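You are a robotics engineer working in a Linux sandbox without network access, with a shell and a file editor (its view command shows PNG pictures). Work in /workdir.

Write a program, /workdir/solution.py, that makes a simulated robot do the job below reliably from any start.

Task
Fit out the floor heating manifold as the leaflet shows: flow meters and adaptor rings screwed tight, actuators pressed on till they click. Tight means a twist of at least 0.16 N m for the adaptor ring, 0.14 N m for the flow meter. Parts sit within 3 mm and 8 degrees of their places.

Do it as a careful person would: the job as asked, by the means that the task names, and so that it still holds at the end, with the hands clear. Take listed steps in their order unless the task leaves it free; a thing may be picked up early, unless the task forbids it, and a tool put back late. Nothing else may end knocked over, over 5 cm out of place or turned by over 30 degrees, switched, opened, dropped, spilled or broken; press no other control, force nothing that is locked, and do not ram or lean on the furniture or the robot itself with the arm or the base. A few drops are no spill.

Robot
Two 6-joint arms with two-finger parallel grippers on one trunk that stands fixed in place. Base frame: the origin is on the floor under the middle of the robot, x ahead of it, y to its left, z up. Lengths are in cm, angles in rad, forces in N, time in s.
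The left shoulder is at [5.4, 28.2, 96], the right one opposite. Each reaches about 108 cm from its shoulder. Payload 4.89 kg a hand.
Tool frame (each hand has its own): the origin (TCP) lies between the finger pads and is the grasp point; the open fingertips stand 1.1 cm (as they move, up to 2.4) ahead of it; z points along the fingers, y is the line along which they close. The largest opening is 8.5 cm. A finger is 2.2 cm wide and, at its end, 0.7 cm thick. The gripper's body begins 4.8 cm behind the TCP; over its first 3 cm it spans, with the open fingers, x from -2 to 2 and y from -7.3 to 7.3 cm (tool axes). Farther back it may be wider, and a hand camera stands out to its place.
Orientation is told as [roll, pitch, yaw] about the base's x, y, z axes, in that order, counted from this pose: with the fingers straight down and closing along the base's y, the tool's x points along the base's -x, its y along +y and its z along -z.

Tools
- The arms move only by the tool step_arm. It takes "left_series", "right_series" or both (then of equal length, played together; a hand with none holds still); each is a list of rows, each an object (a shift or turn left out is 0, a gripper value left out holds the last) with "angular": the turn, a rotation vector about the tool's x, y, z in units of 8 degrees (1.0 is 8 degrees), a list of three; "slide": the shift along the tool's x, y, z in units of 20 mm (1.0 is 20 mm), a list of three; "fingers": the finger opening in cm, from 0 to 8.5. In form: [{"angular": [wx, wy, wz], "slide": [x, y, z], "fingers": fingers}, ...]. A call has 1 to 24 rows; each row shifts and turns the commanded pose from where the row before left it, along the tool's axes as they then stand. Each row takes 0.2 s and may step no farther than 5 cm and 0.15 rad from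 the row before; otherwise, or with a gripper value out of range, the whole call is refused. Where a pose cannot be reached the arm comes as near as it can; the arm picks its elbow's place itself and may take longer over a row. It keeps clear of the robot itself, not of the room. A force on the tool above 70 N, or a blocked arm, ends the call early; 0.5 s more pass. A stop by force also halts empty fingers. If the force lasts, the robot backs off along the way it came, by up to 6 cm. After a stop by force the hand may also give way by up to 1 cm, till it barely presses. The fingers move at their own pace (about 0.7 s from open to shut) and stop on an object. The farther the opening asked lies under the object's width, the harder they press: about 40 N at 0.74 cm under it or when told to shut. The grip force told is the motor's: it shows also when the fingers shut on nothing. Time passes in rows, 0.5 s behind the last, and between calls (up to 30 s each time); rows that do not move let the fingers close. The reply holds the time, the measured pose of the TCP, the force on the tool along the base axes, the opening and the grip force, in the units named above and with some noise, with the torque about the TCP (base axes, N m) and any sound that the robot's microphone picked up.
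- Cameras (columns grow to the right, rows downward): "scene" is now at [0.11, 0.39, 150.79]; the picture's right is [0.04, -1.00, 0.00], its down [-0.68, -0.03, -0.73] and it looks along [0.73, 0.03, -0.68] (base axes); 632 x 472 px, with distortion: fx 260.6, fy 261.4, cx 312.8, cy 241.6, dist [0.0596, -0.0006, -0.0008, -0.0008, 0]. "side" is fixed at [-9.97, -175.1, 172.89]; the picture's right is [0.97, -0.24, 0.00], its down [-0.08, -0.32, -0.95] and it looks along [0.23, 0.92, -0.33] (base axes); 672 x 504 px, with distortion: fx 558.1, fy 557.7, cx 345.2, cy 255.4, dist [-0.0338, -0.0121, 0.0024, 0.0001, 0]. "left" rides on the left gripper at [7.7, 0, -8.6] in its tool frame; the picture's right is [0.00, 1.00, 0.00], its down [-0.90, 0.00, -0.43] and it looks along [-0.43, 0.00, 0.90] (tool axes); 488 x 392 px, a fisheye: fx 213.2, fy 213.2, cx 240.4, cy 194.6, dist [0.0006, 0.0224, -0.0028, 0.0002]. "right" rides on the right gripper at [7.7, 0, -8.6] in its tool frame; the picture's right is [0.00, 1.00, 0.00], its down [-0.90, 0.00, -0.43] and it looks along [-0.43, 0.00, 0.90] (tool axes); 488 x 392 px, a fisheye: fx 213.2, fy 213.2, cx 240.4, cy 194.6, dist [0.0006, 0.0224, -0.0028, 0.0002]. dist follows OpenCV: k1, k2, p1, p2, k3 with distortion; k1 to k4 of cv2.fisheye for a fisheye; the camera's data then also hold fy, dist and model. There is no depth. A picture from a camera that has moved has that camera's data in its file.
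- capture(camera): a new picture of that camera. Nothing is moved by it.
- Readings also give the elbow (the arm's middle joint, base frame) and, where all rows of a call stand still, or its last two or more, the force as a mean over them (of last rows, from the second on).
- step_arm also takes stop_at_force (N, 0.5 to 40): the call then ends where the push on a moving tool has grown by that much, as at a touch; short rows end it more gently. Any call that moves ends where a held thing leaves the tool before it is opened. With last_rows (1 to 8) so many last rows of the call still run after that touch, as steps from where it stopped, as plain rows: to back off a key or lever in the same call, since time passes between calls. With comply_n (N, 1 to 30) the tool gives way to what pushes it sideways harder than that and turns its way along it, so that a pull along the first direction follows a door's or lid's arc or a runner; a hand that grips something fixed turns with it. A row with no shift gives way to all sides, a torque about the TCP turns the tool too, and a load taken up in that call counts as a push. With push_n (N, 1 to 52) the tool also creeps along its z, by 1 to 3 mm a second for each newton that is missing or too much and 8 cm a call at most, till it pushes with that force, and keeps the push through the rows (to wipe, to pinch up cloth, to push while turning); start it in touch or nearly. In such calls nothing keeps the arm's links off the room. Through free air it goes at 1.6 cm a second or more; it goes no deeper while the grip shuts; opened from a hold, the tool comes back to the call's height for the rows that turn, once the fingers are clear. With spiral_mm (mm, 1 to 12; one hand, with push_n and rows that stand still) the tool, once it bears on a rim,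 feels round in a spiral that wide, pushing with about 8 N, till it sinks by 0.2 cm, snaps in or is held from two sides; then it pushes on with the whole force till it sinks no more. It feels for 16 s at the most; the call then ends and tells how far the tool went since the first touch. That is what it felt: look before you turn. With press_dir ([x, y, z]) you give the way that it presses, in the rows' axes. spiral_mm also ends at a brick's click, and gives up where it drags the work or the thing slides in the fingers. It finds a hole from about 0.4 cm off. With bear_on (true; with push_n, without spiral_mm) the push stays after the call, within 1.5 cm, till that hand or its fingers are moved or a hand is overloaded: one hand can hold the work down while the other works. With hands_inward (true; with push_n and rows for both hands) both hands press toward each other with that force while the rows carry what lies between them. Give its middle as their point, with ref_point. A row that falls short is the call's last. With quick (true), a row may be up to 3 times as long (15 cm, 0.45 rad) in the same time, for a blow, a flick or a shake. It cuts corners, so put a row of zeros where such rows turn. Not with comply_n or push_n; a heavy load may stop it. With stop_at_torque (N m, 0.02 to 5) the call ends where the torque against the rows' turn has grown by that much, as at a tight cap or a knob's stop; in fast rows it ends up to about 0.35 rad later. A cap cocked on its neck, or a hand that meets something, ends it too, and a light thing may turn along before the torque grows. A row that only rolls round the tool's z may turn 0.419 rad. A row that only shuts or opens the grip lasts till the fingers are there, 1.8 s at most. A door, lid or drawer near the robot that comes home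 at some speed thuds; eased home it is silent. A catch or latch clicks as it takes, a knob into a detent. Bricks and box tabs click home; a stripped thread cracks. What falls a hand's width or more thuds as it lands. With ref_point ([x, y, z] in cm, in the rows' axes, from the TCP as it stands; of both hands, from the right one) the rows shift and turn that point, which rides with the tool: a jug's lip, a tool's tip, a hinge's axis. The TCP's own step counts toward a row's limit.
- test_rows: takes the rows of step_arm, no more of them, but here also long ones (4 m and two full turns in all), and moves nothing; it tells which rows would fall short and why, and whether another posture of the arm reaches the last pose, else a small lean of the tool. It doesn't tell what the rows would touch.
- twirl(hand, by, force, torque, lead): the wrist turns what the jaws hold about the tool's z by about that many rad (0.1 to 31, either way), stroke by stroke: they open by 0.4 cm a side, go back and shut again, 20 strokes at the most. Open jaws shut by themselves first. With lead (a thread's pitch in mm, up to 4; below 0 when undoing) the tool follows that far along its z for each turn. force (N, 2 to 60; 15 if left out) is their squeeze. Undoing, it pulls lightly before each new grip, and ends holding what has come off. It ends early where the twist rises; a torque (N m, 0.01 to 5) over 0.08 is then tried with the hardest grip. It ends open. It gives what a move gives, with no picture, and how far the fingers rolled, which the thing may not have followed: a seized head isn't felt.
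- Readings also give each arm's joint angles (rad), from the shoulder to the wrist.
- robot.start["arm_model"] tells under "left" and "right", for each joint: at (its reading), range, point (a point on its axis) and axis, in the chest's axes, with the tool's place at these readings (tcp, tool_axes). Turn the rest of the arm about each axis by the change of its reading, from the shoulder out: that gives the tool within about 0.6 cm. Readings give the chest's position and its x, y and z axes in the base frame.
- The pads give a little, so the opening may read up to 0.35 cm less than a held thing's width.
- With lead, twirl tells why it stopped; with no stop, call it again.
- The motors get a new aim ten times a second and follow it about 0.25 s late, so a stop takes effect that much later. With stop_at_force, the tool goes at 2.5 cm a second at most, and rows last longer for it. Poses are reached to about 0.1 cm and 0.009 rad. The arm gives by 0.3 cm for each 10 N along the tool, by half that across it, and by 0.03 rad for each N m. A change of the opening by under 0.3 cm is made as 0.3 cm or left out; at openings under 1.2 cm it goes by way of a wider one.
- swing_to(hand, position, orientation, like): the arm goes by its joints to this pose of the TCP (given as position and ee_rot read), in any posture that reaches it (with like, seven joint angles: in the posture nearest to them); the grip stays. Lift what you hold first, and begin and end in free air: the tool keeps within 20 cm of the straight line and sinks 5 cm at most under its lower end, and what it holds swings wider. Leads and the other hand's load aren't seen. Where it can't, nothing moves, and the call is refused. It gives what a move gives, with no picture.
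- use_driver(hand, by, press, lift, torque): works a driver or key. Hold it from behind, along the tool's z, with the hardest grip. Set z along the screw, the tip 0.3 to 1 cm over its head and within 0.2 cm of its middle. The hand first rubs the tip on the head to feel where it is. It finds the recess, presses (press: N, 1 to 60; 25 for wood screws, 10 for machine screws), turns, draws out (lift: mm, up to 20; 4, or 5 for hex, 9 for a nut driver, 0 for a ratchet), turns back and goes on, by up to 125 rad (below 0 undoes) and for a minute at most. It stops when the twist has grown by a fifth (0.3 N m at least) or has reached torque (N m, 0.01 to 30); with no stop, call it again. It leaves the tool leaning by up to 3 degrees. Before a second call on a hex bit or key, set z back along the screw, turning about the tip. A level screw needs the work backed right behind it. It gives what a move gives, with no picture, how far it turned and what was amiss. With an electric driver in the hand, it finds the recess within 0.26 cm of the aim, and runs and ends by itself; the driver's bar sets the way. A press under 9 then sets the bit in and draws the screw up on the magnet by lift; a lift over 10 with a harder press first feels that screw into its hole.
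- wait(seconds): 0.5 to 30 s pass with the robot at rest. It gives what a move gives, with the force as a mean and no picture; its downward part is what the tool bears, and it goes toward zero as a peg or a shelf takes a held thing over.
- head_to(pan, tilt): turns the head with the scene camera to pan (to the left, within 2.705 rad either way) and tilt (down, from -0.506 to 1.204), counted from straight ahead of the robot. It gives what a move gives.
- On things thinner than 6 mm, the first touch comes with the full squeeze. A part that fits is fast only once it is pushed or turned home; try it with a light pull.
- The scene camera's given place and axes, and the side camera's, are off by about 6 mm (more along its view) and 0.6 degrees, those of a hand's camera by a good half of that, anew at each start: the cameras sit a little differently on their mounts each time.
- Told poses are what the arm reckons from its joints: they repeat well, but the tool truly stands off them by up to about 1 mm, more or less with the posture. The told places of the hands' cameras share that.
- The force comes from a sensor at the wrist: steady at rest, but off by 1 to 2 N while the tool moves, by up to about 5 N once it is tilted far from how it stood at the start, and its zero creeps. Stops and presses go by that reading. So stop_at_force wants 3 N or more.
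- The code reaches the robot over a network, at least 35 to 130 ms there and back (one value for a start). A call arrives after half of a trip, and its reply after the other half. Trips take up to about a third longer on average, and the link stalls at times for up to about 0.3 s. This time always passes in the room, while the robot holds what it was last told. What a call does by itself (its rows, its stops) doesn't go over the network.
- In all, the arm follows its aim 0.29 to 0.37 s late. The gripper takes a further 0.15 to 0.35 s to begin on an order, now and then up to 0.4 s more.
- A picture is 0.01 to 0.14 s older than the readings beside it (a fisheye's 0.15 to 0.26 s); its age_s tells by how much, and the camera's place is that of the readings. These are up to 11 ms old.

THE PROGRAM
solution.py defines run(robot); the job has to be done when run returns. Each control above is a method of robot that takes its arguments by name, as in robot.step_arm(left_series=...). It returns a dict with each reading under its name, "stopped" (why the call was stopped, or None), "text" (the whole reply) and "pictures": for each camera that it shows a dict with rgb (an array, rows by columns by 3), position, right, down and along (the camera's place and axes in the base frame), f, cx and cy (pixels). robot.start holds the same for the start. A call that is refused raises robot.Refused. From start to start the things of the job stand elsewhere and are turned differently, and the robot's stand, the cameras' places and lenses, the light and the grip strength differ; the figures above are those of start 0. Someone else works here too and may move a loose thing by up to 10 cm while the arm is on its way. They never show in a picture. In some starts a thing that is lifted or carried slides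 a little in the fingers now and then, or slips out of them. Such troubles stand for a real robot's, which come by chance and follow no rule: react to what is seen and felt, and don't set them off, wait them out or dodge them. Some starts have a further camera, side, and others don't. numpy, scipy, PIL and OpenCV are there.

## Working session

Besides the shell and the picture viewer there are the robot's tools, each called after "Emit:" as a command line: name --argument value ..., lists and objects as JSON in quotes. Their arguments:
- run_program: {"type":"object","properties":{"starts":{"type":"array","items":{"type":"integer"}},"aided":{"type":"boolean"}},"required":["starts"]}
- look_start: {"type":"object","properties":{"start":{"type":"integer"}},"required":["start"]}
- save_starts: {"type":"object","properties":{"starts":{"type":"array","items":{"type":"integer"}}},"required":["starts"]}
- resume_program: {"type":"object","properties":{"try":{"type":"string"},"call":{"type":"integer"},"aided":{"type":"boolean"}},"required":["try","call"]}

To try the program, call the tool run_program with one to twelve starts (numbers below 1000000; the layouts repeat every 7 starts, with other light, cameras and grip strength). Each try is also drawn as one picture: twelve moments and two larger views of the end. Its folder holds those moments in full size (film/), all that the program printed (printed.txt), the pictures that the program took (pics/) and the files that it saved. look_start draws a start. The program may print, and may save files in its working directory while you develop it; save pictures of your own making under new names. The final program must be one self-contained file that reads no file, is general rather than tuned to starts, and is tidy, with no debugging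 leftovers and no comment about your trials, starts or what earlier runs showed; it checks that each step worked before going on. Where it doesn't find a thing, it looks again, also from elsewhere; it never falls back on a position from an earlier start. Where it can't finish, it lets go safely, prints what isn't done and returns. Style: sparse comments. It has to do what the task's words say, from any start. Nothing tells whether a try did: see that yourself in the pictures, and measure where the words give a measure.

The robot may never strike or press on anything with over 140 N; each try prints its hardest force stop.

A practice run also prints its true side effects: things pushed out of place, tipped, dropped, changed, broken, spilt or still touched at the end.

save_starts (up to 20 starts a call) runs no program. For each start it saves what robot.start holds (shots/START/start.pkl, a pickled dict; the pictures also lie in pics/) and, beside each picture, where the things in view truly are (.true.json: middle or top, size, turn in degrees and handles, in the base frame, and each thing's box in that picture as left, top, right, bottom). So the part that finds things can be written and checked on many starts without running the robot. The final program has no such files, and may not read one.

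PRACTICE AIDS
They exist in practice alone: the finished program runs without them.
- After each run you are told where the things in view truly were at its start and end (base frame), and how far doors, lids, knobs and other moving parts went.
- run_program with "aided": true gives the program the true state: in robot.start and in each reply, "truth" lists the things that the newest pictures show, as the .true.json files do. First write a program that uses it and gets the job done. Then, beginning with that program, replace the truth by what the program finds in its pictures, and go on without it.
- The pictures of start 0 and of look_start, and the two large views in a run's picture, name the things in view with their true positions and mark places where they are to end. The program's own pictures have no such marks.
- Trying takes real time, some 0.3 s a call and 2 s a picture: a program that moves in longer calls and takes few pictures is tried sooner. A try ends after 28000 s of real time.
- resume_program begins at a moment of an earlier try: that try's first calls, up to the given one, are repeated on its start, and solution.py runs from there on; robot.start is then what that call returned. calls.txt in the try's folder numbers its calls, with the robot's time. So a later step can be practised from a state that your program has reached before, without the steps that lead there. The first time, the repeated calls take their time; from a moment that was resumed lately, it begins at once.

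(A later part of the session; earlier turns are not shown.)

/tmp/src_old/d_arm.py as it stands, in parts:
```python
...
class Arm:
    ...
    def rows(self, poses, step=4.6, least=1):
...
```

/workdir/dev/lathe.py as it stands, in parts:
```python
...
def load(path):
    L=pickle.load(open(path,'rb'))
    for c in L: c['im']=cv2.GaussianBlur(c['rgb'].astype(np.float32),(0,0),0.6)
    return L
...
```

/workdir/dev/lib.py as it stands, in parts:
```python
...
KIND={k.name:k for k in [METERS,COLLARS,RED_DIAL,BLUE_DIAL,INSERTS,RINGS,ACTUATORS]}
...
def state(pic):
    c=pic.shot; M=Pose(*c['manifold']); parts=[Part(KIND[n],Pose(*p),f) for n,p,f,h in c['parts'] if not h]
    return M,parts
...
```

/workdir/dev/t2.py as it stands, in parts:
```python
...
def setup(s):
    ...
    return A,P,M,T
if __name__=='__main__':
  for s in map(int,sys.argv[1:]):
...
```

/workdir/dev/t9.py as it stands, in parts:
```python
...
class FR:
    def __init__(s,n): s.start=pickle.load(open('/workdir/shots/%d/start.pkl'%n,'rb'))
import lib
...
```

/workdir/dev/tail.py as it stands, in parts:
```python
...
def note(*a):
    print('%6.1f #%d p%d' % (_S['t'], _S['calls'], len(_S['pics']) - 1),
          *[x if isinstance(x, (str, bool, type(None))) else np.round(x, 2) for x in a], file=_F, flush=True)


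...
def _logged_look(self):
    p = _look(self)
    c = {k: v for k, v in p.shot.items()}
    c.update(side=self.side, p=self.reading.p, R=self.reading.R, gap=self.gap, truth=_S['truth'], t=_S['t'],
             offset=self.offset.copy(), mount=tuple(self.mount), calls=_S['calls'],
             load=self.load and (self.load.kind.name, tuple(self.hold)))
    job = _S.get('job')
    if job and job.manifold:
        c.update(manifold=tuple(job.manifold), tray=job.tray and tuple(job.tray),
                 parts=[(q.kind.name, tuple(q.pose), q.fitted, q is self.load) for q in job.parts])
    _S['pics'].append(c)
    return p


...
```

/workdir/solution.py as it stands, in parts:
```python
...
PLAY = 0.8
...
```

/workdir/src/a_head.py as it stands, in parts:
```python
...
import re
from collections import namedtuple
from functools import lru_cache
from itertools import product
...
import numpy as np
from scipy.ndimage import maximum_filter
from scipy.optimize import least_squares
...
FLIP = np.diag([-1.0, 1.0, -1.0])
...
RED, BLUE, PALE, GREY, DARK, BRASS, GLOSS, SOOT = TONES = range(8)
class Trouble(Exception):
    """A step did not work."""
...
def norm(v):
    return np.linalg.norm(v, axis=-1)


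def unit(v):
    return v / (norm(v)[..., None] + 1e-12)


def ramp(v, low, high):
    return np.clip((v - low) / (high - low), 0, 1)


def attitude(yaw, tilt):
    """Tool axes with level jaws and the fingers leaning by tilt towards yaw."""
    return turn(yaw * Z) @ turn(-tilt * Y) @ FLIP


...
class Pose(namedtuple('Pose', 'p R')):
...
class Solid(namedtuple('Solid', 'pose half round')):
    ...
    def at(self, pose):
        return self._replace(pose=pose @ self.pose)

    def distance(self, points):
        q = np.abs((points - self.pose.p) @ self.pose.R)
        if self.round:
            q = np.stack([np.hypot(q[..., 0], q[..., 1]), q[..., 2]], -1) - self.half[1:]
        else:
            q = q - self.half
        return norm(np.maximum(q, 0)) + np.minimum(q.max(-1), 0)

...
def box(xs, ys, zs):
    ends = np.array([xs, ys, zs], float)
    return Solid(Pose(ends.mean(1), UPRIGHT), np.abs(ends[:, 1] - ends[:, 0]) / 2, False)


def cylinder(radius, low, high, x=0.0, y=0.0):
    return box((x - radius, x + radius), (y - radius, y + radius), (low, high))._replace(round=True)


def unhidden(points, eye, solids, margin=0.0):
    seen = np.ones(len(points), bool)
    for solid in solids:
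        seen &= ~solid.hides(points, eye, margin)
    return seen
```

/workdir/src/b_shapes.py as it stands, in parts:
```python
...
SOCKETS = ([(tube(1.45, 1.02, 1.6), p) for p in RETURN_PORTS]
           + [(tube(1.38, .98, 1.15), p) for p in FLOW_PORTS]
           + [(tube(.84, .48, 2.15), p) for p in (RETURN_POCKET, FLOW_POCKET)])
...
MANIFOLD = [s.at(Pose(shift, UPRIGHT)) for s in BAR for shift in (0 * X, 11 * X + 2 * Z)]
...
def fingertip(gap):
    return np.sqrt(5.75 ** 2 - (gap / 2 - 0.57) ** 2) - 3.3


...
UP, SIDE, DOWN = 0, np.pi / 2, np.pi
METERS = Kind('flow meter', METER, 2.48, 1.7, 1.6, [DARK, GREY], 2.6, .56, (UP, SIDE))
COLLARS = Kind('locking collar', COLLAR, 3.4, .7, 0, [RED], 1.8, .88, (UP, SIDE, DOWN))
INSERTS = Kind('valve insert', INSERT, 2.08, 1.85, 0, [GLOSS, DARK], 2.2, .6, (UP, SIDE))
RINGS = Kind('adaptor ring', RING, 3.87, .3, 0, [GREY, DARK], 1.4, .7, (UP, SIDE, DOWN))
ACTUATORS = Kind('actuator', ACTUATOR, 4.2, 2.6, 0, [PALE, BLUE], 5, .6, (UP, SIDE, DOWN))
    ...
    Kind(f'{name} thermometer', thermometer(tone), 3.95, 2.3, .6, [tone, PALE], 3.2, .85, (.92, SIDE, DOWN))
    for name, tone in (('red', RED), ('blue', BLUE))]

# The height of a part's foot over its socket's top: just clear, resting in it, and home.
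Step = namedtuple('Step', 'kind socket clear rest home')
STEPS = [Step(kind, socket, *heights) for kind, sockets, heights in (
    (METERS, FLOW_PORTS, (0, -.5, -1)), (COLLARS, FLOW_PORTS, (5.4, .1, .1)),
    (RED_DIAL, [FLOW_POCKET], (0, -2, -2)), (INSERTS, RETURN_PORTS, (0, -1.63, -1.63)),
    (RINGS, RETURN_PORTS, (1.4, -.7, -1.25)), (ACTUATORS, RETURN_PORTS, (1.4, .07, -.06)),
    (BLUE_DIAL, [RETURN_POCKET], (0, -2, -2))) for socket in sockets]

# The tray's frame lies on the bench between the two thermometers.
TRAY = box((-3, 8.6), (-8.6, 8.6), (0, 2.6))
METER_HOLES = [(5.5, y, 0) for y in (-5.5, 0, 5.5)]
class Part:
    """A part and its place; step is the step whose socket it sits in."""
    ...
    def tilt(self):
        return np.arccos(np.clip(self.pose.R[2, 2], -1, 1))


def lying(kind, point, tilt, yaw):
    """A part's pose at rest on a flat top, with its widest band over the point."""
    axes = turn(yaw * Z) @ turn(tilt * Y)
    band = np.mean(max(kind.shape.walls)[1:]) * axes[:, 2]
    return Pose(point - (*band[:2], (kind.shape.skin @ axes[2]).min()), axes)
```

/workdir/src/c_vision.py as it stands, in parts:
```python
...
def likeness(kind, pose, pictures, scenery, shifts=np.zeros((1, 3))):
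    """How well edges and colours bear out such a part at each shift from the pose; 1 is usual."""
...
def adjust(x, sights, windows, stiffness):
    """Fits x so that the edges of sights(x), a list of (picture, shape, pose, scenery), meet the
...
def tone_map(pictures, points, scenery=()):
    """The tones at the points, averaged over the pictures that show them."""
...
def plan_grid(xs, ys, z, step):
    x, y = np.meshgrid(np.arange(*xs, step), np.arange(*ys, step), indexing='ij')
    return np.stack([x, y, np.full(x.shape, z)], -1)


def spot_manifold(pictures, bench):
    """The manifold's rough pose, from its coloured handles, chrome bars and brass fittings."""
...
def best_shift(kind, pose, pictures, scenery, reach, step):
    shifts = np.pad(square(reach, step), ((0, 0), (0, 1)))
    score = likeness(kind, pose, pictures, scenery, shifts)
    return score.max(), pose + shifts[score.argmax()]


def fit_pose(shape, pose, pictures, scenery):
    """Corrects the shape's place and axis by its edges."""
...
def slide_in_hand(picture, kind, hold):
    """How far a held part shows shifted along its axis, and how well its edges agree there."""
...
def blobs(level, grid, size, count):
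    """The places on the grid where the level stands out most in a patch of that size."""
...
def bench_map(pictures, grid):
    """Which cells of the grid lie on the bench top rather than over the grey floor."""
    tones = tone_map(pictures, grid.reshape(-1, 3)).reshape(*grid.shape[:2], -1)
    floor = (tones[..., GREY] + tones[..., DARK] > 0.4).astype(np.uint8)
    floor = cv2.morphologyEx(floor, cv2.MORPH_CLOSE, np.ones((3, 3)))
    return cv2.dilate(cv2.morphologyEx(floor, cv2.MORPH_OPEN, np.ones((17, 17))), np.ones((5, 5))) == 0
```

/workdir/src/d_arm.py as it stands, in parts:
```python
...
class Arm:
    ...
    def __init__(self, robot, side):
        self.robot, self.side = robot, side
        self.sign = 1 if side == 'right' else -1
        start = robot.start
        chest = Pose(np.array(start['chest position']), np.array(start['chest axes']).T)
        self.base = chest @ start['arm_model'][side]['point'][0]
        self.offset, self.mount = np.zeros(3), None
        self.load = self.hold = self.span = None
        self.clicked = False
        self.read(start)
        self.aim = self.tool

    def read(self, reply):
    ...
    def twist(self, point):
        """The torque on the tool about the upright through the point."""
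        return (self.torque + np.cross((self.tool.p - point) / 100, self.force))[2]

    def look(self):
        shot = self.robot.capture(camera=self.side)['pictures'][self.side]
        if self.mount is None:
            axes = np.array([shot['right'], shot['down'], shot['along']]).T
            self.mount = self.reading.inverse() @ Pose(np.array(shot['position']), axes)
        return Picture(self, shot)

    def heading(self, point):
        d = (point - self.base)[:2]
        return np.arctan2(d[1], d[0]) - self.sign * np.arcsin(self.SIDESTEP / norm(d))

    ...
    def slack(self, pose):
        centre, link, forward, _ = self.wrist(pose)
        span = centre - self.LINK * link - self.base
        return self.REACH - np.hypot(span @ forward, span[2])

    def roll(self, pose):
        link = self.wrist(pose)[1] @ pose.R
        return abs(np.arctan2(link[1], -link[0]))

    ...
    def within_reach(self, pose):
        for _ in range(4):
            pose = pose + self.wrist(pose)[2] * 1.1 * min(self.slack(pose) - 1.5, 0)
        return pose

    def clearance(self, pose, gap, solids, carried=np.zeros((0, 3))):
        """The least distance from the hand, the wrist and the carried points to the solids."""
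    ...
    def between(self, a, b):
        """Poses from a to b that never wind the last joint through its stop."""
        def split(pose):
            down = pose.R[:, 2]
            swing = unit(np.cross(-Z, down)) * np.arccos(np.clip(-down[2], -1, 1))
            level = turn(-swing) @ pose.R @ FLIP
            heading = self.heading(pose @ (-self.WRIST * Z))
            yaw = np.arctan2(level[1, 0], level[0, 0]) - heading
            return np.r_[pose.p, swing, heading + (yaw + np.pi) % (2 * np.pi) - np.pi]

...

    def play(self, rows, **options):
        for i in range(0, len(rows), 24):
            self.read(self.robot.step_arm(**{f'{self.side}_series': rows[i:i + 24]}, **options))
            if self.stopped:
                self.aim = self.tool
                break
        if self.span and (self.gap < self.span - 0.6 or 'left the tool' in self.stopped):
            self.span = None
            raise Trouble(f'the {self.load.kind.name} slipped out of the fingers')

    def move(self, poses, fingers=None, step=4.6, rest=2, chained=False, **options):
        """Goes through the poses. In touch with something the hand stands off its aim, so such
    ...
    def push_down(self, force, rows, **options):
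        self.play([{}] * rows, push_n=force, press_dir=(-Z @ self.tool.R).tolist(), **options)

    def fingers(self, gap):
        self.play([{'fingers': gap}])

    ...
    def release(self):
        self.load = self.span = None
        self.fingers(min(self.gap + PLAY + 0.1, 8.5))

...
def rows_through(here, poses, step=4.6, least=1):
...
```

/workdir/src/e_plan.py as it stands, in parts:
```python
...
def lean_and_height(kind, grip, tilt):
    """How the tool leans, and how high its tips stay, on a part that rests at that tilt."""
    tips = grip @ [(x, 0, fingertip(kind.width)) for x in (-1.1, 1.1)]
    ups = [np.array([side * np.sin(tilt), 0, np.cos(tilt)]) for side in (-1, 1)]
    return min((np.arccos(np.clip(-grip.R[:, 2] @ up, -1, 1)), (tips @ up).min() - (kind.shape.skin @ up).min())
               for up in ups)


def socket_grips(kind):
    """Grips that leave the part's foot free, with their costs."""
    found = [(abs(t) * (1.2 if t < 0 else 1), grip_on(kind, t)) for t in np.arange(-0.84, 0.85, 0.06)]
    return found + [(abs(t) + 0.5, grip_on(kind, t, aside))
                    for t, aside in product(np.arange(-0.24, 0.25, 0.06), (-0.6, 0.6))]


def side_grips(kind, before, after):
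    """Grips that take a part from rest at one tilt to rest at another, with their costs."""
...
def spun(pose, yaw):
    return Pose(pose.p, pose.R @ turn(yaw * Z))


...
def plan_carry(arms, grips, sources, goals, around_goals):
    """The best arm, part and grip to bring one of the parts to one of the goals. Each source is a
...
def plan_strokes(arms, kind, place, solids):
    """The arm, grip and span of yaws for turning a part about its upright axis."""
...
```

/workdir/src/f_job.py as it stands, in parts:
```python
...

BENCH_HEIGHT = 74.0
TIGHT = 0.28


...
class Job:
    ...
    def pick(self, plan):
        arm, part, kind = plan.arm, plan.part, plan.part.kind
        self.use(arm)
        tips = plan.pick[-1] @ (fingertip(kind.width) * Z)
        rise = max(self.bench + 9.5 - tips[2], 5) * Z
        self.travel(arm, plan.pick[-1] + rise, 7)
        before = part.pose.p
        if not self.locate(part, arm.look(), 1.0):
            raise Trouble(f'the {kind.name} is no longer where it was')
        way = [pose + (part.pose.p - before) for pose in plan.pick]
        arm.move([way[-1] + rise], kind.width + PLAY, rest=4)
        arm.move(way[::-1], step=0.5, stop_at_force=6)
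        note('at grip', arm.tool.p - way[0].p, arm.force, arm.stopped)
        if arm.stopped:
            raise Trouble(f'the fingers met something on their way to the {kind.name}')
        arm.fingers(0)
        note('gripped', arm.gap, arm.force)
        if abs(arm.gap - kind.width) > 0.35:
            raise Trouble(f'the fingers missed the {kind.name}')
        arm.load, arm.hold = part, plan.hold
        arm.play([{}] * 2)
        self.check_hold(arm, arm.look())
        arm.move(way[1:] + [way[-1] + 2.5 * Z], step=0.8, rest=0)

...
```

```bash
cd /workdir; cat > src/f_bench.py <<'EOF'


# ---------------------------------------------------------------- finding the way about the bench

def note(*a): pass


class Workplace:
    """What stands where on the bench, and how the hands get about and look."""

    def __init__(self, robot):
        self.robot = robot
        self.arms = [Arm(robot, 'right'), Arm(robot, 'left')]
        self.manifold = self.tray = self.on_bench = self.active = None
        self.parts = []

    @property
    def bench(self):
        return self.manifold.p[2] if self.manifold else BENCH_HEIGHT

    def grid(self, height):
        return plan_grid((45, 112), (-75, 66), self.bench + height, 0.5)

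    def seat(self, step, height):
        return self.manifold @ Pose(step.socket + height * Z, UPRIGHT)

    def scenery(self, without=None):
        solids = [s.at(self.manifold) for s in MANIFOLD] + ([TRAY.at(self.tray)] if self.tray else [])
        return solids + [s for part in self.parts if part is not without for s in part.solids]

    def obstacles(self, without=None, socket=None):
        """The scenery and the bench. The fingertips may come close to flat tops."""
        solids = [s.at(self.manifold) for s in MANIFOLD
                  if socket is None or norm((s.pose.p - socket)[:2]) > 0.1 or not s.round]
        solids += [TRAY.at(self.tray + -0.5 * Z)] if self.tray else []
        solids.append(slab(self.bench - 0.5))
        return solids + [s for part in self.parts if part is not without for s in part.solids]

    def over_tray(self, point):
        return bool(self.tray) and TRAY.at(self.tray).distance(np.r_[point[:2], self.bench + 1]) < 0

    def missing(self):
        counts = Counter(step.kind.name for step in STEPS) - Counter(part.kind.name for part in self.parts)
        return [kind for kind in KINDS if kind.name in counts]

    # -------- moving

    def parking(self, arm):
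        return Pose(np.array([52, -48 * arm.sign, self.bench + 32]), attitude(0, 0))

    def use(self, arm):
        if self.active not in (None, arm):
            self.travel(self.active, self.parking(self.active))
        self.active = arm

    def travel(self, arm, goal, fingers=None):
        """Takes the hand up, across and down to the goal."""
        solids = self.obstacles() + [slab(self.bench + 7.5)]
        here, gap = arm.tool, max(arm.gap, fingers or 0)
        carried = arm.hold @ arm.load.kind.shape.skin if arm.load else np.zeros((0, 3))
        for height in np.arange(min(here.p[2], goal.p[2], self.bench + 38), self.bench + 40, 1.5):
            across = arm.between(*(p + max(height - p.p[2], 0) * Z for p in (here, goal)))
            if all(arm.clearance(pose, gap, solids, carried) > 1.2 for pose in across):
                break
        if norm(across[0].p - here.p) < 0.1:
            across = across[1:]
        elif gap > arm.gap + 0.3:
            arm.move(across[:1], rest=0)
            across = across[1:]
        arm.move(across + [goal] * bool(norm(across[-1].p - goal.p) > 0.01), fingers)
        if arm.stopped or norm(arm.tool.p - goal.p) > 1:
            raise Trouble(f'the {arm.side} hand did not get through')

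    def move_both(self, goals):
        goals = [[arm.within_reach(goal)] for arm, goal in zip(self.arms, goals)]
        count = max(len(rows_through(arm.tool, goal)) for arm, goal in zip(self.arms, goals))
        right, left = ([{**row, 'fingers': 8.5} for row in rows_through(arm.tool, goal, least=count) + [{}] * 2]
                       for arm, goal in zip(self.arms, goals))
        for i in range(0, count + 2, 24):
            reply = self.robot.step_arm(right_series=right[i:i + 24], left_series=left[i:i + 24])
            for arm in self.arms:
                arm.read(reply)

    # -------- looking

    def survey(self, shift=0.0):
        """Pictures of the whole bench from both hands."""
        self.use(None)
        pictures = []
        for x, y, z, yaw, tilt in ((73, 43, 25, 0, 0), (90, 43, 24, 0, .1), (90, 19, 24, 0, .1),
                                   (74, 17, 27, 0, 0), (84, 20, 25, 1.5, 0)):
            self.move_both([Pose(np.array([x + shift, (shift - y) * arm.sign, self.bench + z]),
                                 attitude(yaw * arm.sign, tilt)) for arm in self.arms])
            pictures += [arm.look() for arm in self.arms]
        self.move_both([self.parking(arm) for arm in self.arms])
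        return pictures

    def viewpoint(self, arm, target, yaw, tilt, distance, solids):
        axes = attitude(arm.heading(target) + yaw, tilt)
        pose = arm.within_reach(Pose(target - distance * axes[:, 2], axes))
        while arm.clearance(pose, 8.5, solids) < 2.5:
            pose = arm.within_reach(pose + 1.5 * Z)
        return pose

    def view(self, arm, pose):
        self.use(arm)
        self.travel(arm, pose, 8.5)
        return arm.look()

    def close_views(self, target, part=None, arm=None, count=3):
        """Pictures of the target from clear and different ways."""
        arm = arm or self.arms[int(target[1] > 0)]
        probes = target + np.vstack([1.2 * UPRIGHT, -0.8 * UPRIGHT])
        scenery, solids = self.scenery(part), self.obstacles() + [slab(self.bench + 4)]
        options, chosen = [], []
        for yaw, tilt in product(np.arange(-2.4, 2.5, 0.8), (-0.3, 0.1, 0.5, 0.9)):
            pose = self.viewpoint(arm, target, yaw, tilt, 6, solids)
            camera = pose @ arm.mount
            sight = unit(target - camera.p)
            if arm.slack(pose) > 1 and arm.roll(pose) < 2.8 and sight @ camera.R[:, 2] > 0.8:
                worth = unhidden(probes, camera.p, scenery).mean() - 0.03 * (norm(target - camera.p) + abs(yaw))
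                options.append((worth, sight, yaw, pose))
        for _ in range(min(count, len(options))):
            chosen.append(max(options, key=lambda o: o[0] - sum(0.6 * ramp(o[1] @ c[1], 0.6, 1) for c in chosen)))
        return [self.view(arm, pose) for *_, pose in sorted(chosen, key=itemgetter(2))]

    def side_views(self):
        """Pictures of what the manifold and the tray hide from above."""
        return [picture for x, y in product((-1, 6, 13), (-10, 1, 14))
                for picture in self.close_views(self.manifold @ (x, y, 1.5), count=1)]

    # -------- finding things

    def calibrate(self, arm, overview):
        target = self.manifold @ (3, np.clip(-40 * arm.sign - self.manifold.p[1], -3, 6), 9.6)
        views = ((0, .75, 7), (0, 0, 6), (-1.5, 0, 7), (1.5, 0, 7), (.6, .5, 6), (-.6, .5, 8))
        pictures = [self.view(arm, self.viewpoint(arm, target, -yaw * arm.sign, *rest, self.obstacles()))
                    for yaw, *rest in views]
        seen, agreement = calibrate(arm, pictures + overview, self.manifold, MANIFOLD)
        note('calibrated', arm.side, seen.p, agreement, arm.mount.p)
        if agreement < 0.55:
            raise Trouble(f'the {arm.side} camera does not agree with the manifold')
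        return seen

    def find_manifold(self, shift):
        self.manifold = None
        pictures = self.survey(shift)
        score, pose = spot_manifold(pictures, self.bench)
        note('manifold', score, pose.p)
        if score < 0.4:
            raise Trouble('the manifold is not to be seen')
        right, left = self.arms
        self.manifold = pose
        self.manifold = self.calibrate(left, pictures[5:8:2])
        right.offset = right.offset + self.manifold.p - self.calibrate(right, pictures[4:7:2]).p
        self.on_bench = bench_map(pictures, self.grid(0))
        return pictures

    def spots(self, kind, pictures, height):
        """Where the kind's colours show at that height, apart from known things."""
        grid, scenery = self.grid(height), self.scenery()
        level = np.zeros(grid.shape[:2])
        level[self.on_bench] = tone_map(pictures, grid[self.on_bench], scenery)[:, kind.tones].sum(1)
        points = [p for p in blobs(level, grid, kind.shape.radius, 14) if min(s.distance(p) for s in scenery) > 0.3]
        if kind is METERS and self.tray:
            points += list(self.tray @ METER_HOLES + height * Z)
        return points

    def is_free(self, point):
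        return all(s.distance(point) > 0.5 for part in self.parts for s in part.solids)

    def add(self, part):
        self.parts.append(part)
        dials = [part.pose.p for kind in DIALS for part in self.parts if part.kind is kind and not part.step]
        if not self.tray and len(dials) == 2 and abs(norm(dials[1] - dials[0]) - 7) < 1:
            along = unit((dials[1] - dials[0]) * (1, 1, 0))
            self.tray = Pose(np.r_[np.mean(dials, 0)[:2], self.bench], np.array([np.cross(along, Z), along, Z]).T)

    def take_stock(self, pictures):
        """Adds the parts that the pictures plainly show standing as they were laid out."""
        for kinds in (DIALS, [kind for kind in KINDS if kind not in DIALS]):
            scenery = self.scenery()
            found = [(*best_shift(kind, Pose(point - kind.band * Z, UPRIGHT), pictures, scenery, 1.4, 0.2), kind)
                     for kind in kinds for point in self.spots(kind, pictures, kind.stand + kind.band)]
            for score, pose, kind in sorted(found, key=SCORE, reverse=True):
                part = Part(kind, pose)
                if score > 0.7 and kind in self.missing() and self.is_free(part.middle):
                    self.add(part)
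                    note('found', kind.name, pose.p, score)

    def poses_at(self, kind, point, step, yaws):
        """The ways in which a part may rest at the point: in the step's socket, or on a flat top."""
        if point[2] > self.bench + 8:
            heights = np.r_[step.home, np.arange(step.rest, step.clear + 0.3, 0.6)]
            return [self.seat(step, height) for height in heights] if kind is step.kind else []
        below = np.r_[point[:2], self.bench]
        poses = [Pose(below + kind.stand * Z, UPRIGHT)] if kind.stand else []
        return poses + [lying(kind, below + 2.6 * self.over_tray(point) * Z, tilt, yaw) for tilt in kind.rests
                        for yaw in np.arange(1 if tilt in (UP, DOWN) else yaws) * 2 * np.pi / yaws]

    def examine(self, point, step):
        """Looks closely at the point and adds the missing part that lies there, if any."""
        pictures, scenery, found = self.close_views(point), self.scenery(), []
        for kind in self.missing():
            guesses = [best_shift(kind, pose, pictures, scenery, 1.8, 0.2)
                       for pose in self.poses_at(kind, point, step, 24)]
            for _, guess in sorted(guesses, key=SCORE)[-4:]:
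                part = Part(kind, fit_pose(kind.shape, guess, pictures, scenery))
                part.settle(guess)
                found.append((best_shift(kind, part.pose, pictures, scenery, 0.1, 0.1)[0], part))
        score, part = max(found, key=SCORE, default=(0, None))
        note('examined', point, [f[0] for f in found], [f[1].tilt for f in found], part and part.kind.name, part and part.pose.p, part and part.pose.R[:, 2])
        if score > 0.62 and self.is_free(part.middle):
            off = part.pose.p - self.seat(step, step.rest).p
            if part.kind is step.kind and norm(off[:2]) < 0.4 and -1 < off[2] < 0.3 and part.tilt < 0.3:
                part.pose, part.step = self.seat(step, step.rest), step
            self.add(part)

    def search(self, pictures, step):
        """Finds the missing parts however they lie, looking from more places as needed."""
        examined = []
        for more in (list, self.side_views, lambda: self.survey(4)):
            if not self.missing():
                break
            pictures = pictures + more()
            scenery, found = self.scenery(), []
            for kind in self.missing():
                points = self.spots(kind, pictures, 2)[:10] + self.spots(kind, pictures, 4.5)[:6]
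                for point in points + [self.seat(step, 1).p]:
                    guesses = [best_shift(kind, pose, pictures, scenery, 1.5, 0.3)
                               for pose in self.poses_at(kind, point, step, 12)]
                    found += [(score, Part(kind, pose)) for score, pose in sorted(guesses, key=SCORE)[-1:]]
            limit = len(examined) + len(STEPS) - len(self.parts) + 2
            note('candidates', [f[0] for f in sorted(found, key=SCORE)[-5:]])
            for score, part in sorted(found, key=SCORE, reverse=True):
                fresh = all(norm(part.middle - point) > 2 for point in examined) and self.is_free(part.middle)
                if score > 0.3 and fresh and part.kind in self.missing() and len(examined) < limit:
                    examined.append(part.middle)
                    self.examine(part.middle, step)

    def look_again(self, step):
        pictures = self.survey()
        self.parts = [part for part in self.parts if part.step is not step]
        self.parts = [part for part in self.parts if part.step
                      or best_shift(part.kind, part.pose, pictures, self.scenery(part), 0.3, 0.15)[0] > 0.45]
        note('missing', *[kind.name for kind in self.missing()])
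        self.search(pictures, step)

    def locate(self, part, pictures):
        """Corrects a part's place by the pictures; says whether it is still about there."""
        shape, scenery = part.kind.shape, self.scenery(part)
        score, pose = best_shift(part.kind, part.pose, pictures, scenery, 1.0, 0.1)
        note('locate', part.kind.name, score, pose.p - part.pose.p)
        if score > 0.6:
            x, _ = adjust([0, 0], lambda x: [(p, shape, pose + (*x, 0), scenery) for p in pictures], (2, 1.4), 1)
            part.pose = pose + (*x, 0)
        return score > 0.6

    def sight_socket(self, step, picture):
        """How far the manifold near this socket shows off its place, for the arm as it stands."""
        arm = picture.arm
        shapes = [(shape, self.manifold @ Pose(p, UPRIGHT)) for shape, p in SOCKETS]
        shapes += [(part.kind.shape, part.pose) for part in self.parts if part.step]
        shapes = [s for s in shapes if norm((s[1].p - self.manifold @ step.socket)[:2]) < 7]
        hiding = self.scenery()
        if arm.load:
            hiding += Part(arm.load.kind, arm.tool @ arm.hold).solids

        def sights(x):
            moved = [s._replace(pose=s.pose + (*x, 0)) for s in hiding]
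            return [(picture, shape, pose + (*x, 0), moved) for shape, pose in shapes]

        x, agreement = adjust([0, 0], sights, (3, 2, 1.4), 10)
        note('socket', x, agreement)
        return np.r_[x, 0] if agreement > 0.4 and norm(x) < 0.4 else np.zeros(3)

    def shows_home(self, part, pictures):
        step = part.step
        heights = np.arange(-0.4, step.clear - step.home + 0.3, 0.05)
        scores = likeness(part.kind, self.seat(step, step.home), pictures, self.scenery(part), np.outer(heights, Z))
        note('verify', heights[scores.argmax()], scores.max())
        return scores.max() > 0.55 and heights[scores.argmax()] < 0.28

    def free_spots(self, part):
        """Open places on the bench, well within reach and from its edge."""
        grid = self.grid(0)[::4, ::4].reshape(-1, 3)
        room = distance_transform_edt(self.on_bench, 0.5)[::4, ::4].ravel() - 1
        for solid in self.scenery(part):
            room = np.minimum(room, solid.distance(grid + solid.pose.p[2] * Z - self.bench * Z))
        worth = np.minimum(room, 9) - 0.06 * norm(grid - part.pose.p) - 0.2 * np.abs(grid[:, 0] - 70)
        spots = []
        for point in grid[np.argsort(-worth)[:60]]:
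            if all(norm(point - spot) > 7 for spot in spots):
                spots.append(point)
        return spots[:2]
EOF
rm src/f_job.py; cat > src/g_job.py <<'EOF'


# ---------------------------------------------------------------- the job

def yaws_between(first, last, pace):
    return np.linspace(first, last, int(abs(last - first) / pace) + 2)[1:]


class Job(Workplace):
    ATTEMPTS = 6
    THREAD = 6 * np.pi
    TIGHT, FIRM = 0.2, 0.3

    def __init__(self, robot):
        super().__init__(robot)
        self.way = None

    def arm_choice(self):
        return [(0.1 * (arm is not self.active), arm) for arm in self.arms]

    def source(self, part):
        height = part.pose.p[2] - self.bench
        in_hole = part.tilt < 0.5 and (height > 7 or (height < 2.3 and self.over_tray(part.pose.p)))
        return part, self.obstacles(part), not in_hole

    # -------- carrying

    def pick(self, plan):
        arm, part, kind = plan.arm, plan.part, plan.part.kind
        planned = part.pose.p
        tips = plan.pick[-1] @ (fingertip(kind.width) * Z)
        rise = max(self.bench + 9.5 - tips[2], 5) * Z
        self.use(arm)
        self.travel(arm, plan.pick[-1] + rise, 7)
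        if not self.locate(part, [arm.look()]):
            if not self.locate(part, self.close_views(part.middle, part, arm, 2)):
                self.parts.remove(part)
                raise Trouble(f'the {kind.name} is no longer where it was')
            self.travel(arm, plan.pick[-1] + rise, 7)
        self.parts.remove(part)
        self.way = way = [pose + (part.pose.p - planned) for pose in plan.pick]
        arm.move([way[-1] + rise], kind.width + PLAY, rest=4)
        arm.move(way[::-1], step=0.5, stop_at_force=6)
        note('at grip', arm.tool.p - way[0].p, arm.force)
        if arm.stopped and norm(arm.tool.p - way[0].p) > 0.25:
            raise Trouble(f'the fingers met something on their way to the {kind.name}')
        arm.grip(kind)
        arm.load, arm.hold, arm.span = part, plan.hold, arm.gap
        arm.move(way[1:] + [way[-1] + 2.5 * Z], step=0.8, rest=0)

    def set_down(self, arm, way):
        if norm((arm.tool.p - way[-1].p)[:2]) > 1 and arm.tool.p[2] > way[-1].p[2] + 1:
            self.travel(arm, way[-1] + 4 * Z)
        self.way = way
        arm.move([*way[:0:-1], way[0] + -0.4 * Z], step=0.4, stop_at_force=4)
        self.back_out(arm)

    def back_out(self, arm):
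        if arm.shut:
            arm.release()
        if self.way and arm.tool.p[2] < self.way[-1].p[2]:
            arm.move(self.way[-1:], step=0.8, rest=0)
        arm.rise(5)

    def let_go(self):
        """Empties the working hand without dropping anything."""
        arm = self.active
        if arm:
            arm.span = None
            arm.play([{}] * 4)
            if arm.load and arm.gap > 0.5:
                arm.hold = arm.hold @ Pose(-2 * Z, UPRIGHT)
                self.set_down(arm, self.way)
            else:
                self.back_out(arm)

    def rearrange(self, parts, step):
        """Takes a part that lies badly to an open place, the right way up if one grip can do that."""
        kind = step.kind
        for tilt, part in product([t for t in kind.rests if t != DOWN], parts):
            goals = [lying(kind, spot, tilt, yaw) for spot in self.free_spots(part)
                     for yaw in ((np.pi, np.pi / 2, -np.pi / 2) if tilt else (0,))]
            plan = plan_carry(self.arm_choice(), side_grips(kind, part.tilt, tilt), [self.source(part)],
                              goals, self.obstacles(part))
            if plan:
                note('rearrange', part.tilt, tilt, plan.arm.side, plan.cost, np.arccos(-plan.pick[0].R[2, 2]), np.arccos(-plan.put[0].R[2, 2]), plan.put[0].p)
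                self.pick(plan)
                self.set_down(plan.arm, plan.put)
                self.examine(Part(kind, plan.put[0] @ plan.hold).middle, step)
                return
        raise Trouble(f'no {kind.name} can be got at')

    def bring(self, step):
        kind = step.kind
        for _ in range(4):
            parts = [part for part in self.parts if part.kind is kind and not part.step]
            if not parts:
                raise Trouble(f'no {kind.name} is to be seen')
            ready = [part for part in parts if part.tilt < 0.15 or UP not in kind.rests]
            sources = [self.source(part) for part in ready]
            grips = [(cost, grip) for cost, grip in socket_grips(kind)
                     if all(lean_and_height(kind, grip, part.tilt)[1] > 0.25 for part in ready)]
            plan = plan_carry(self.arm_choice(), grips, sources, [self.seat(step, step.rest)],
                              self.obstacles(socket=step.socket))
            if plan:
                note('plan', kind.name, plan.arm.side, plan.cost, 'tilt', np.arccos(-plan.hold.R[2, 2]), len(plan.pick))
                self.pick(plan)
                return self.put(step, plan)
            self.rearrange(parts, step)
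        raise Trouble(f'the {kind.name} does not come to lie well')

    def put(self, step, plan):
        arm, part, kind = plan.arm, plan.part, step.kind
        clear = (step.clear - step.rest + 0.4) * Z
        self.travel(arm, plan.put[0] + clear + 1.1 * Z)
        picture = arm.look()
        slide, agreement = slide_in_hand(picture, kind, arm.hold)
        note('hold', slide, agreement)
        if agreement < 0.4:
            raise Trouble(f'the {kind.name} has turned in the fingers')
        tool = plan.put[0] + self.sight_socket(step, picture) + -slide * Z
        arm.clicked = False
        arm.move([tool + clear, tool + -0.6 * Z], step=0.3, stop_at_force=8)
        note('put', arm.tool.p - tool.p, arm.force)
        if arm.tool.p[2] > tool.p[2] + 0.28:
            arm.push_down(12, 8, spiral_mm=4)
            note('spiral', arm.tool.p - tool.p, arm.force, arm.stopped)
        if arm.tool.p[2] > tool.p[2] + 0.35:
            raise Trouble(f'the {kind.name} did not go in')
        arm.release()
        part.pose, part.step = self.seat(step, step.rest), step
        self.parts.append(part)
        arm.rise(5)
        return part

    # -------- fastening

    def close_in(self, part):
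        """Brings the open fingers round a seated part. Gives the arm, the span of yaws in which it
        can turn, and the tool's pose by yaw and by the part's height."""
        step = part.step
        arm, grip, low, high = plan_strokes(self.arm_choice(), part.kind, self.seat(step, step.home),
                                            self.obstacles(part, step.socket))
        note('strokes', arm.side, np.arccos(-grip.R[2, 2]), low, high)
        shift = np.zeros(3)

        def tool(yaw, height):
            return spun(self.seat(step, height), yaw) @ grip + shift

        self.use(arm)
        self.travel(arm, tool((low + high) / 2, step.rest + 5), part.kind.width + PLAY)
        shift = self.sight_socket(step, arm.look())
        arm.move([tool((low + high) / 2, step.rest)], step=0.5, stop_at_force=6)
        if arm.stopped:
            raise Trouble(f'the fingers met something beside the {part.kind.name}')
        return arm, low, high, tool

    def screw(self, part):
        step, axis = part.step, part.pose.p
        arm, low, high, tool = self.close_in(part)
        yaw, turned, twists = (low + high) / 2, 0.0, [0]
        for _ in range(int(2.5 * self.THREAD / (high - low)) + 2):
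            height = np.interp(turned, (0, self.THREAD), (step.rest, step.home))
            arm.move([tool(y, height) for y in yaws_between(yaw, high, 0.147)], chained=True)
            e0, f0 = arm.tool.p - arm.aim.p, arm.force
            idle = arm.twist(axis)
            arm.grip(part.kind)
            f1 = arm.force
            near_end = turned + high - low > self.THREAD - 1.5
            arm.move([tool(y, height - 0.4) for y in yaws_between(high, low, 0.07 if near_end else 0.147)],
                     chained=True, stop_at_torque=0.15)
            yaw = high + Rotation.from_matrix(arm.tool.R @ tool(high, 0).R.T).as_rotvec()[2]
            turned += high - yaw
            note('stroke', turned, e0, f1 - f0, arm.force - f0, arm.twist(axis) - idle, arm.gap)
            twists = [0] if arm.stopped else []
            while 0 < len(twists) < 12 and max(twists) < self.FIRM and yaw > low:
                yaw -= 0.05
                arm.move([tool(yaw, height - 0.2)], rest=3, chained=True)
                twists.append(arm.twist(axis) - idle)
            note('twists', twists) if twists else None
            arm.fingers(part.kind.width + PLAY)
            if max(twists, default=0) > (self.TIGHT if len(twists) == 12 else self.FIRM):
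                arm.rise(5)
                return
        raise Trouble(f'the {part.kind.name} does not get tight')

    def press(self, part):
        if any(arm.clicked for arm in self.arms):
            return
        top = part.pose @ ((part.kind.shape.height + fingertip(0)) * Z)
        arm = max(self.arms, key=lambda a: a.slack(Pose(top, FLIP)) + 5 * (a is self.active))
        tool = Pose(top, attitude(arm.heading(top), 0))
        self.use(arm)
        self.travel(arm, tool + 3 * Z, 0)
        arm.move([tool + self.sight_socket(part.step, arm.look()) + -0.6 * Z], step=0.3, stop_at_force=5)
        note('touch', arm.tool.p - tool.p, arm.force)
        for force in (34, 50):
            if not arm.clicked:
                arm.push_down(force, 12)
                note('press', arm.tool.p - tool.p, arm.force, arm.clicked)
        arm.rise(5)
        if not arm.clicked:
            self.tug(part)

    def tug(self, part):
        arm, low, high, tool = self.close_in(part)
        idle = arm.force[2]
        arm.grip(part.kind)
        arm.move([tool((low + high) / 2, part.step.rest + 0.35)], step=0.2, chained=True)
        holds = arm.force[2] < idle - 3
        note('tug', arm.force[2] - idle)
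        arm.move([tool((low + high) / 2, part.step.rest)], step=0.2, chained=True)
        self.back_out(arm)
        if not holds:
            raise Trouble(f'the {part.kind.name} has not clicked on')

    # -------- the whole

    def fit(self, step):
        part = next((part for part in self.parts if part.step is step), None) or self.bring(step)
        if step.kind in (METERS, RINGS):
            self.screw(part)
        elif step.kind is ACTUATORS:
            self.press(part)
        part.pose = self.seat(step, step.home)
        if not (self.active and self.shows_home(part, [self.active.look()])
                or self.shows_home(part, self.close_views(part.middle, part, self.active))):
            raise Trouble(f'the {step.kind.name} does not sit right')

    def insist(self, action, recover):
        for attempt in range(self.ATTEMPTS):
            try:
                if attempt:
                    self.let_go()
                    recover()
                return action(attempt)
            except (Trouble, self.robot.Refused) as trouble:
                note('TROUBLE', str(trouble))
                print(f'Trouble: {trouble}.')
        raise Trouble('the trouble does not go away')

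    def run(self):
        to_do = list(STEPS)
        try:
            pictures = self.insist(lambda attempt: self.find_manifold((0, -4, 4)[attempt % 3]), list)
            self.take_stock(pictures)
            self.insist(lambda _: self.search(pictures, to_do[0]), list)
            while to_do:
                for arm in self.arms:
                    arm.clicked = False
                self.insist(lambda _: self.fit(to_do[0]), lambda: self.look_again(to_do[0]))
                to_do.pop(0)
        except Trouble:
            print('Not fitted: ' + ', '.join(step.kind.name for step in to_do) + '.')
            with suppress(Trouble, self.robot.Refused):
                self.let_go()
        with suppress(Trouble, self.robot.Refused):
            self.use(None)


def run(robot):
    Job(robot).run()
EOF
python - <<'EOF'
p='/workdir/src/a_head.py'; s=open(p).read()
s=s.replace("from collections import namedtuple\n","from collections import Counter, namedtuple\nfrom contextlib import suppress\n")
s=s.replace("import maximum_filter","import distance_transform_edt, maximum_filter")
s=s.replace('''def cylinder(''','''def slab(top):
    return box((0, 200), (-150, 150), (0, top))


def cylinder(''')
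open(p,'w').write(s)
p='/workdir/src/b_shapes.py'; s=open(p).read()
s=s.replace("""    for name, tone in (('red', RED), ('blue', BLUE))]
""","""    for name, tone in (('red', RED), ('blue', BLUE))]
KINDS = [METERS, COLLARS, INSERTS, RINGS, ACTUATORS, *DIALS]
""")
s=s.replace("# The tray's frame lies","BENCH_HEIGHT = 74.0\n\n# The tray's frame lies")
s=s.replace('''        return np.arccos(np.clip(self.pose.R[2, 2], -1, 1))
''','''        return np.arccos(np.clip(self.pose.R[2, 2], -1, 1))

    def settle(self, resting):
        """Takes over the uprightness and the level of a resting pose where it comes close to them."""
        shape, middle = self.kind.shape, self.middle
        if abs(resting.R[2, 2]) > 0.99 and self.pose.R[:, 2] @ resting.R[:, 2] > 0.985:
            self.pose = Pose(middle - resting.R[:, 2] * shape.height / 2, resting.R)
        above = (self.pose @ shape.skin)[:, 2].min() - (resting @ shape.skin)[:, 2].min()
        if above < 0.35:
            self.pose = self.pose + -above * Z
''')
open(p,'w').write(s)
p='/workdir/src/d_arm.py'; s=open(p).read()
s=s.replace("        self.clicked = False\n","        self.shut = self.clicked = False\n")
s=s.replace("""    def play(self, rows, **options):
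""","""    def play(self, rows, **options):
        if 'fingers' in rows[0]:
            self.shut = rows[0]['fingers'] == 0
""")
open(p,'w').write(s)
p='/workdir/dev/tail.py'; s=open(p).read()
s=s.replace("q.fitted, q is self.load","q.step is not None, q is self.load")
s=s.replace("*[x if isinstance(x, (str, bool, type(None))) else np.round(x, 2) for x in a]","*[x if isinstance(x, (str, bool, type(None))) else np.round(np.array(x, float), 2) for x in a]")
open(p,'w').write(s)
p='/workdir/dev/lib.py'; s=open(p).read()
s=s.replace("parts=[Part(KIND[n],Pose(*p),f) for n,p,f,h in c['parts'] if not h]","parts=[Part(KIND[n],Pose(*p)) for n,p,f,h in c['parts'] if not h]\n    for q,r in zip(parts,[r for r in c['parts'] if not r[3]]): q.step=r[2]")
open(p,'w').write(s)
EOF
cd dev; cat > t4.py <<'EOF'
from t2 import *
import lib
class FR:
    def __init__(s,n): s.start=pickle.load(open('/workdir/shots/%d/start.pkl'%n,'rb'))
out=[]
def note(*a):
    if a[0]=='found': out.append('%s%.2f'%(a[1].split()[-1][:3],a[3])); return
    print('   ',*[np.round(x,2) if not isinstance(x,(str,type(None))) else x for x in a])
lib.note=note
class Done(Exception): pass
class Dry(Job):
    def pick(s,pl): s.parts.remove(pl.part); s.active=pl.arm; s.pl=pl
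    def put(s,st,pl):
        pl.part.pose=s.seat(st,st.home); pl.part.step=st; s.parts.append(pl.part); return pl.part
    def set_down(s,arm,way): s.pl.part.pose=way[0]@s.pl.hold; s.parts.append(s.pl.part)
    def examine(s,*a): pass
def job(s):
    A,P,M,T=setup(s); J=Dry(FR(s)); J.manifold=M; out.clear()
    for a in J.arms: a.mount=A[a.side].mount
    J.on_bench=bench_map(P,J.grid(0)); J.take_stock(P); return J,P
if __name__=='__main__':
  for s in map(int,sys.argv[2:]):
    t=time.time(); J,P=job(s)
    print('start',s,len(J.parts),round(time.time()-t,1),[k.name for k in J.missing()],' '.join(sorted(out,key=lambda o:o[3:])[:5]))
    if sys.argv[1]=='find': continue
    lib.note=lambda *a: note(*a) if a[0]!='plan' or a[3]>0.8 else None
    for st in STEPS:
        t=time.time()
        try: part=J.bring(st)
        except Trouble as e: print(e); continue
        if st.kind in (METERS,RINGS):
            r=plan_strokes(J.arm_choice(),st.kind,part.pose,J.obstacles(part,socket=st.socket)); J.active=r[0]
            if r[3]-r[2]<1.5: print('    strokes %s %.2f %.2f..%.2f'%(r[0].side[0],np.arccos(-r[1].R[2,2]),r[2],r[3]))
        if time.time()-t>8: print('    slow',st.kind.name,time.time()-t)
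EOF
sed -i 's/^KINDS=.*//' t2.py; python t4.py find 7 10 2 & python t4.py plan 5 4 ; wait
```

```text
start 7 16 19.0 ['valve insert'] act0.74 act0.79 col0.88 the0.89 ins0.91
start 10 16 17.9 ['actuator'] col0.92 act0.92 the0.93 col0.94 met0.95
start 2 17 18.8 [] act0.83 met0.91 the0.94 ins0.94 met0.97
start 5 17 19.7 [] act0.85 act0.85 met0.89 the0.91 met0.92
    rearrange 0.0 0 left 3.37 1.04 1.04 [72.37 35.79 76.99]
    slow valve insert 28.864843130111694
start 4 17 17.3 [] met0.84 met0.85 met0.87 col1.03 col1.03
    strokes r 0.14 -0.32..1.13
    plan adaptor ring left 0.93 tilt 0.06 1
```

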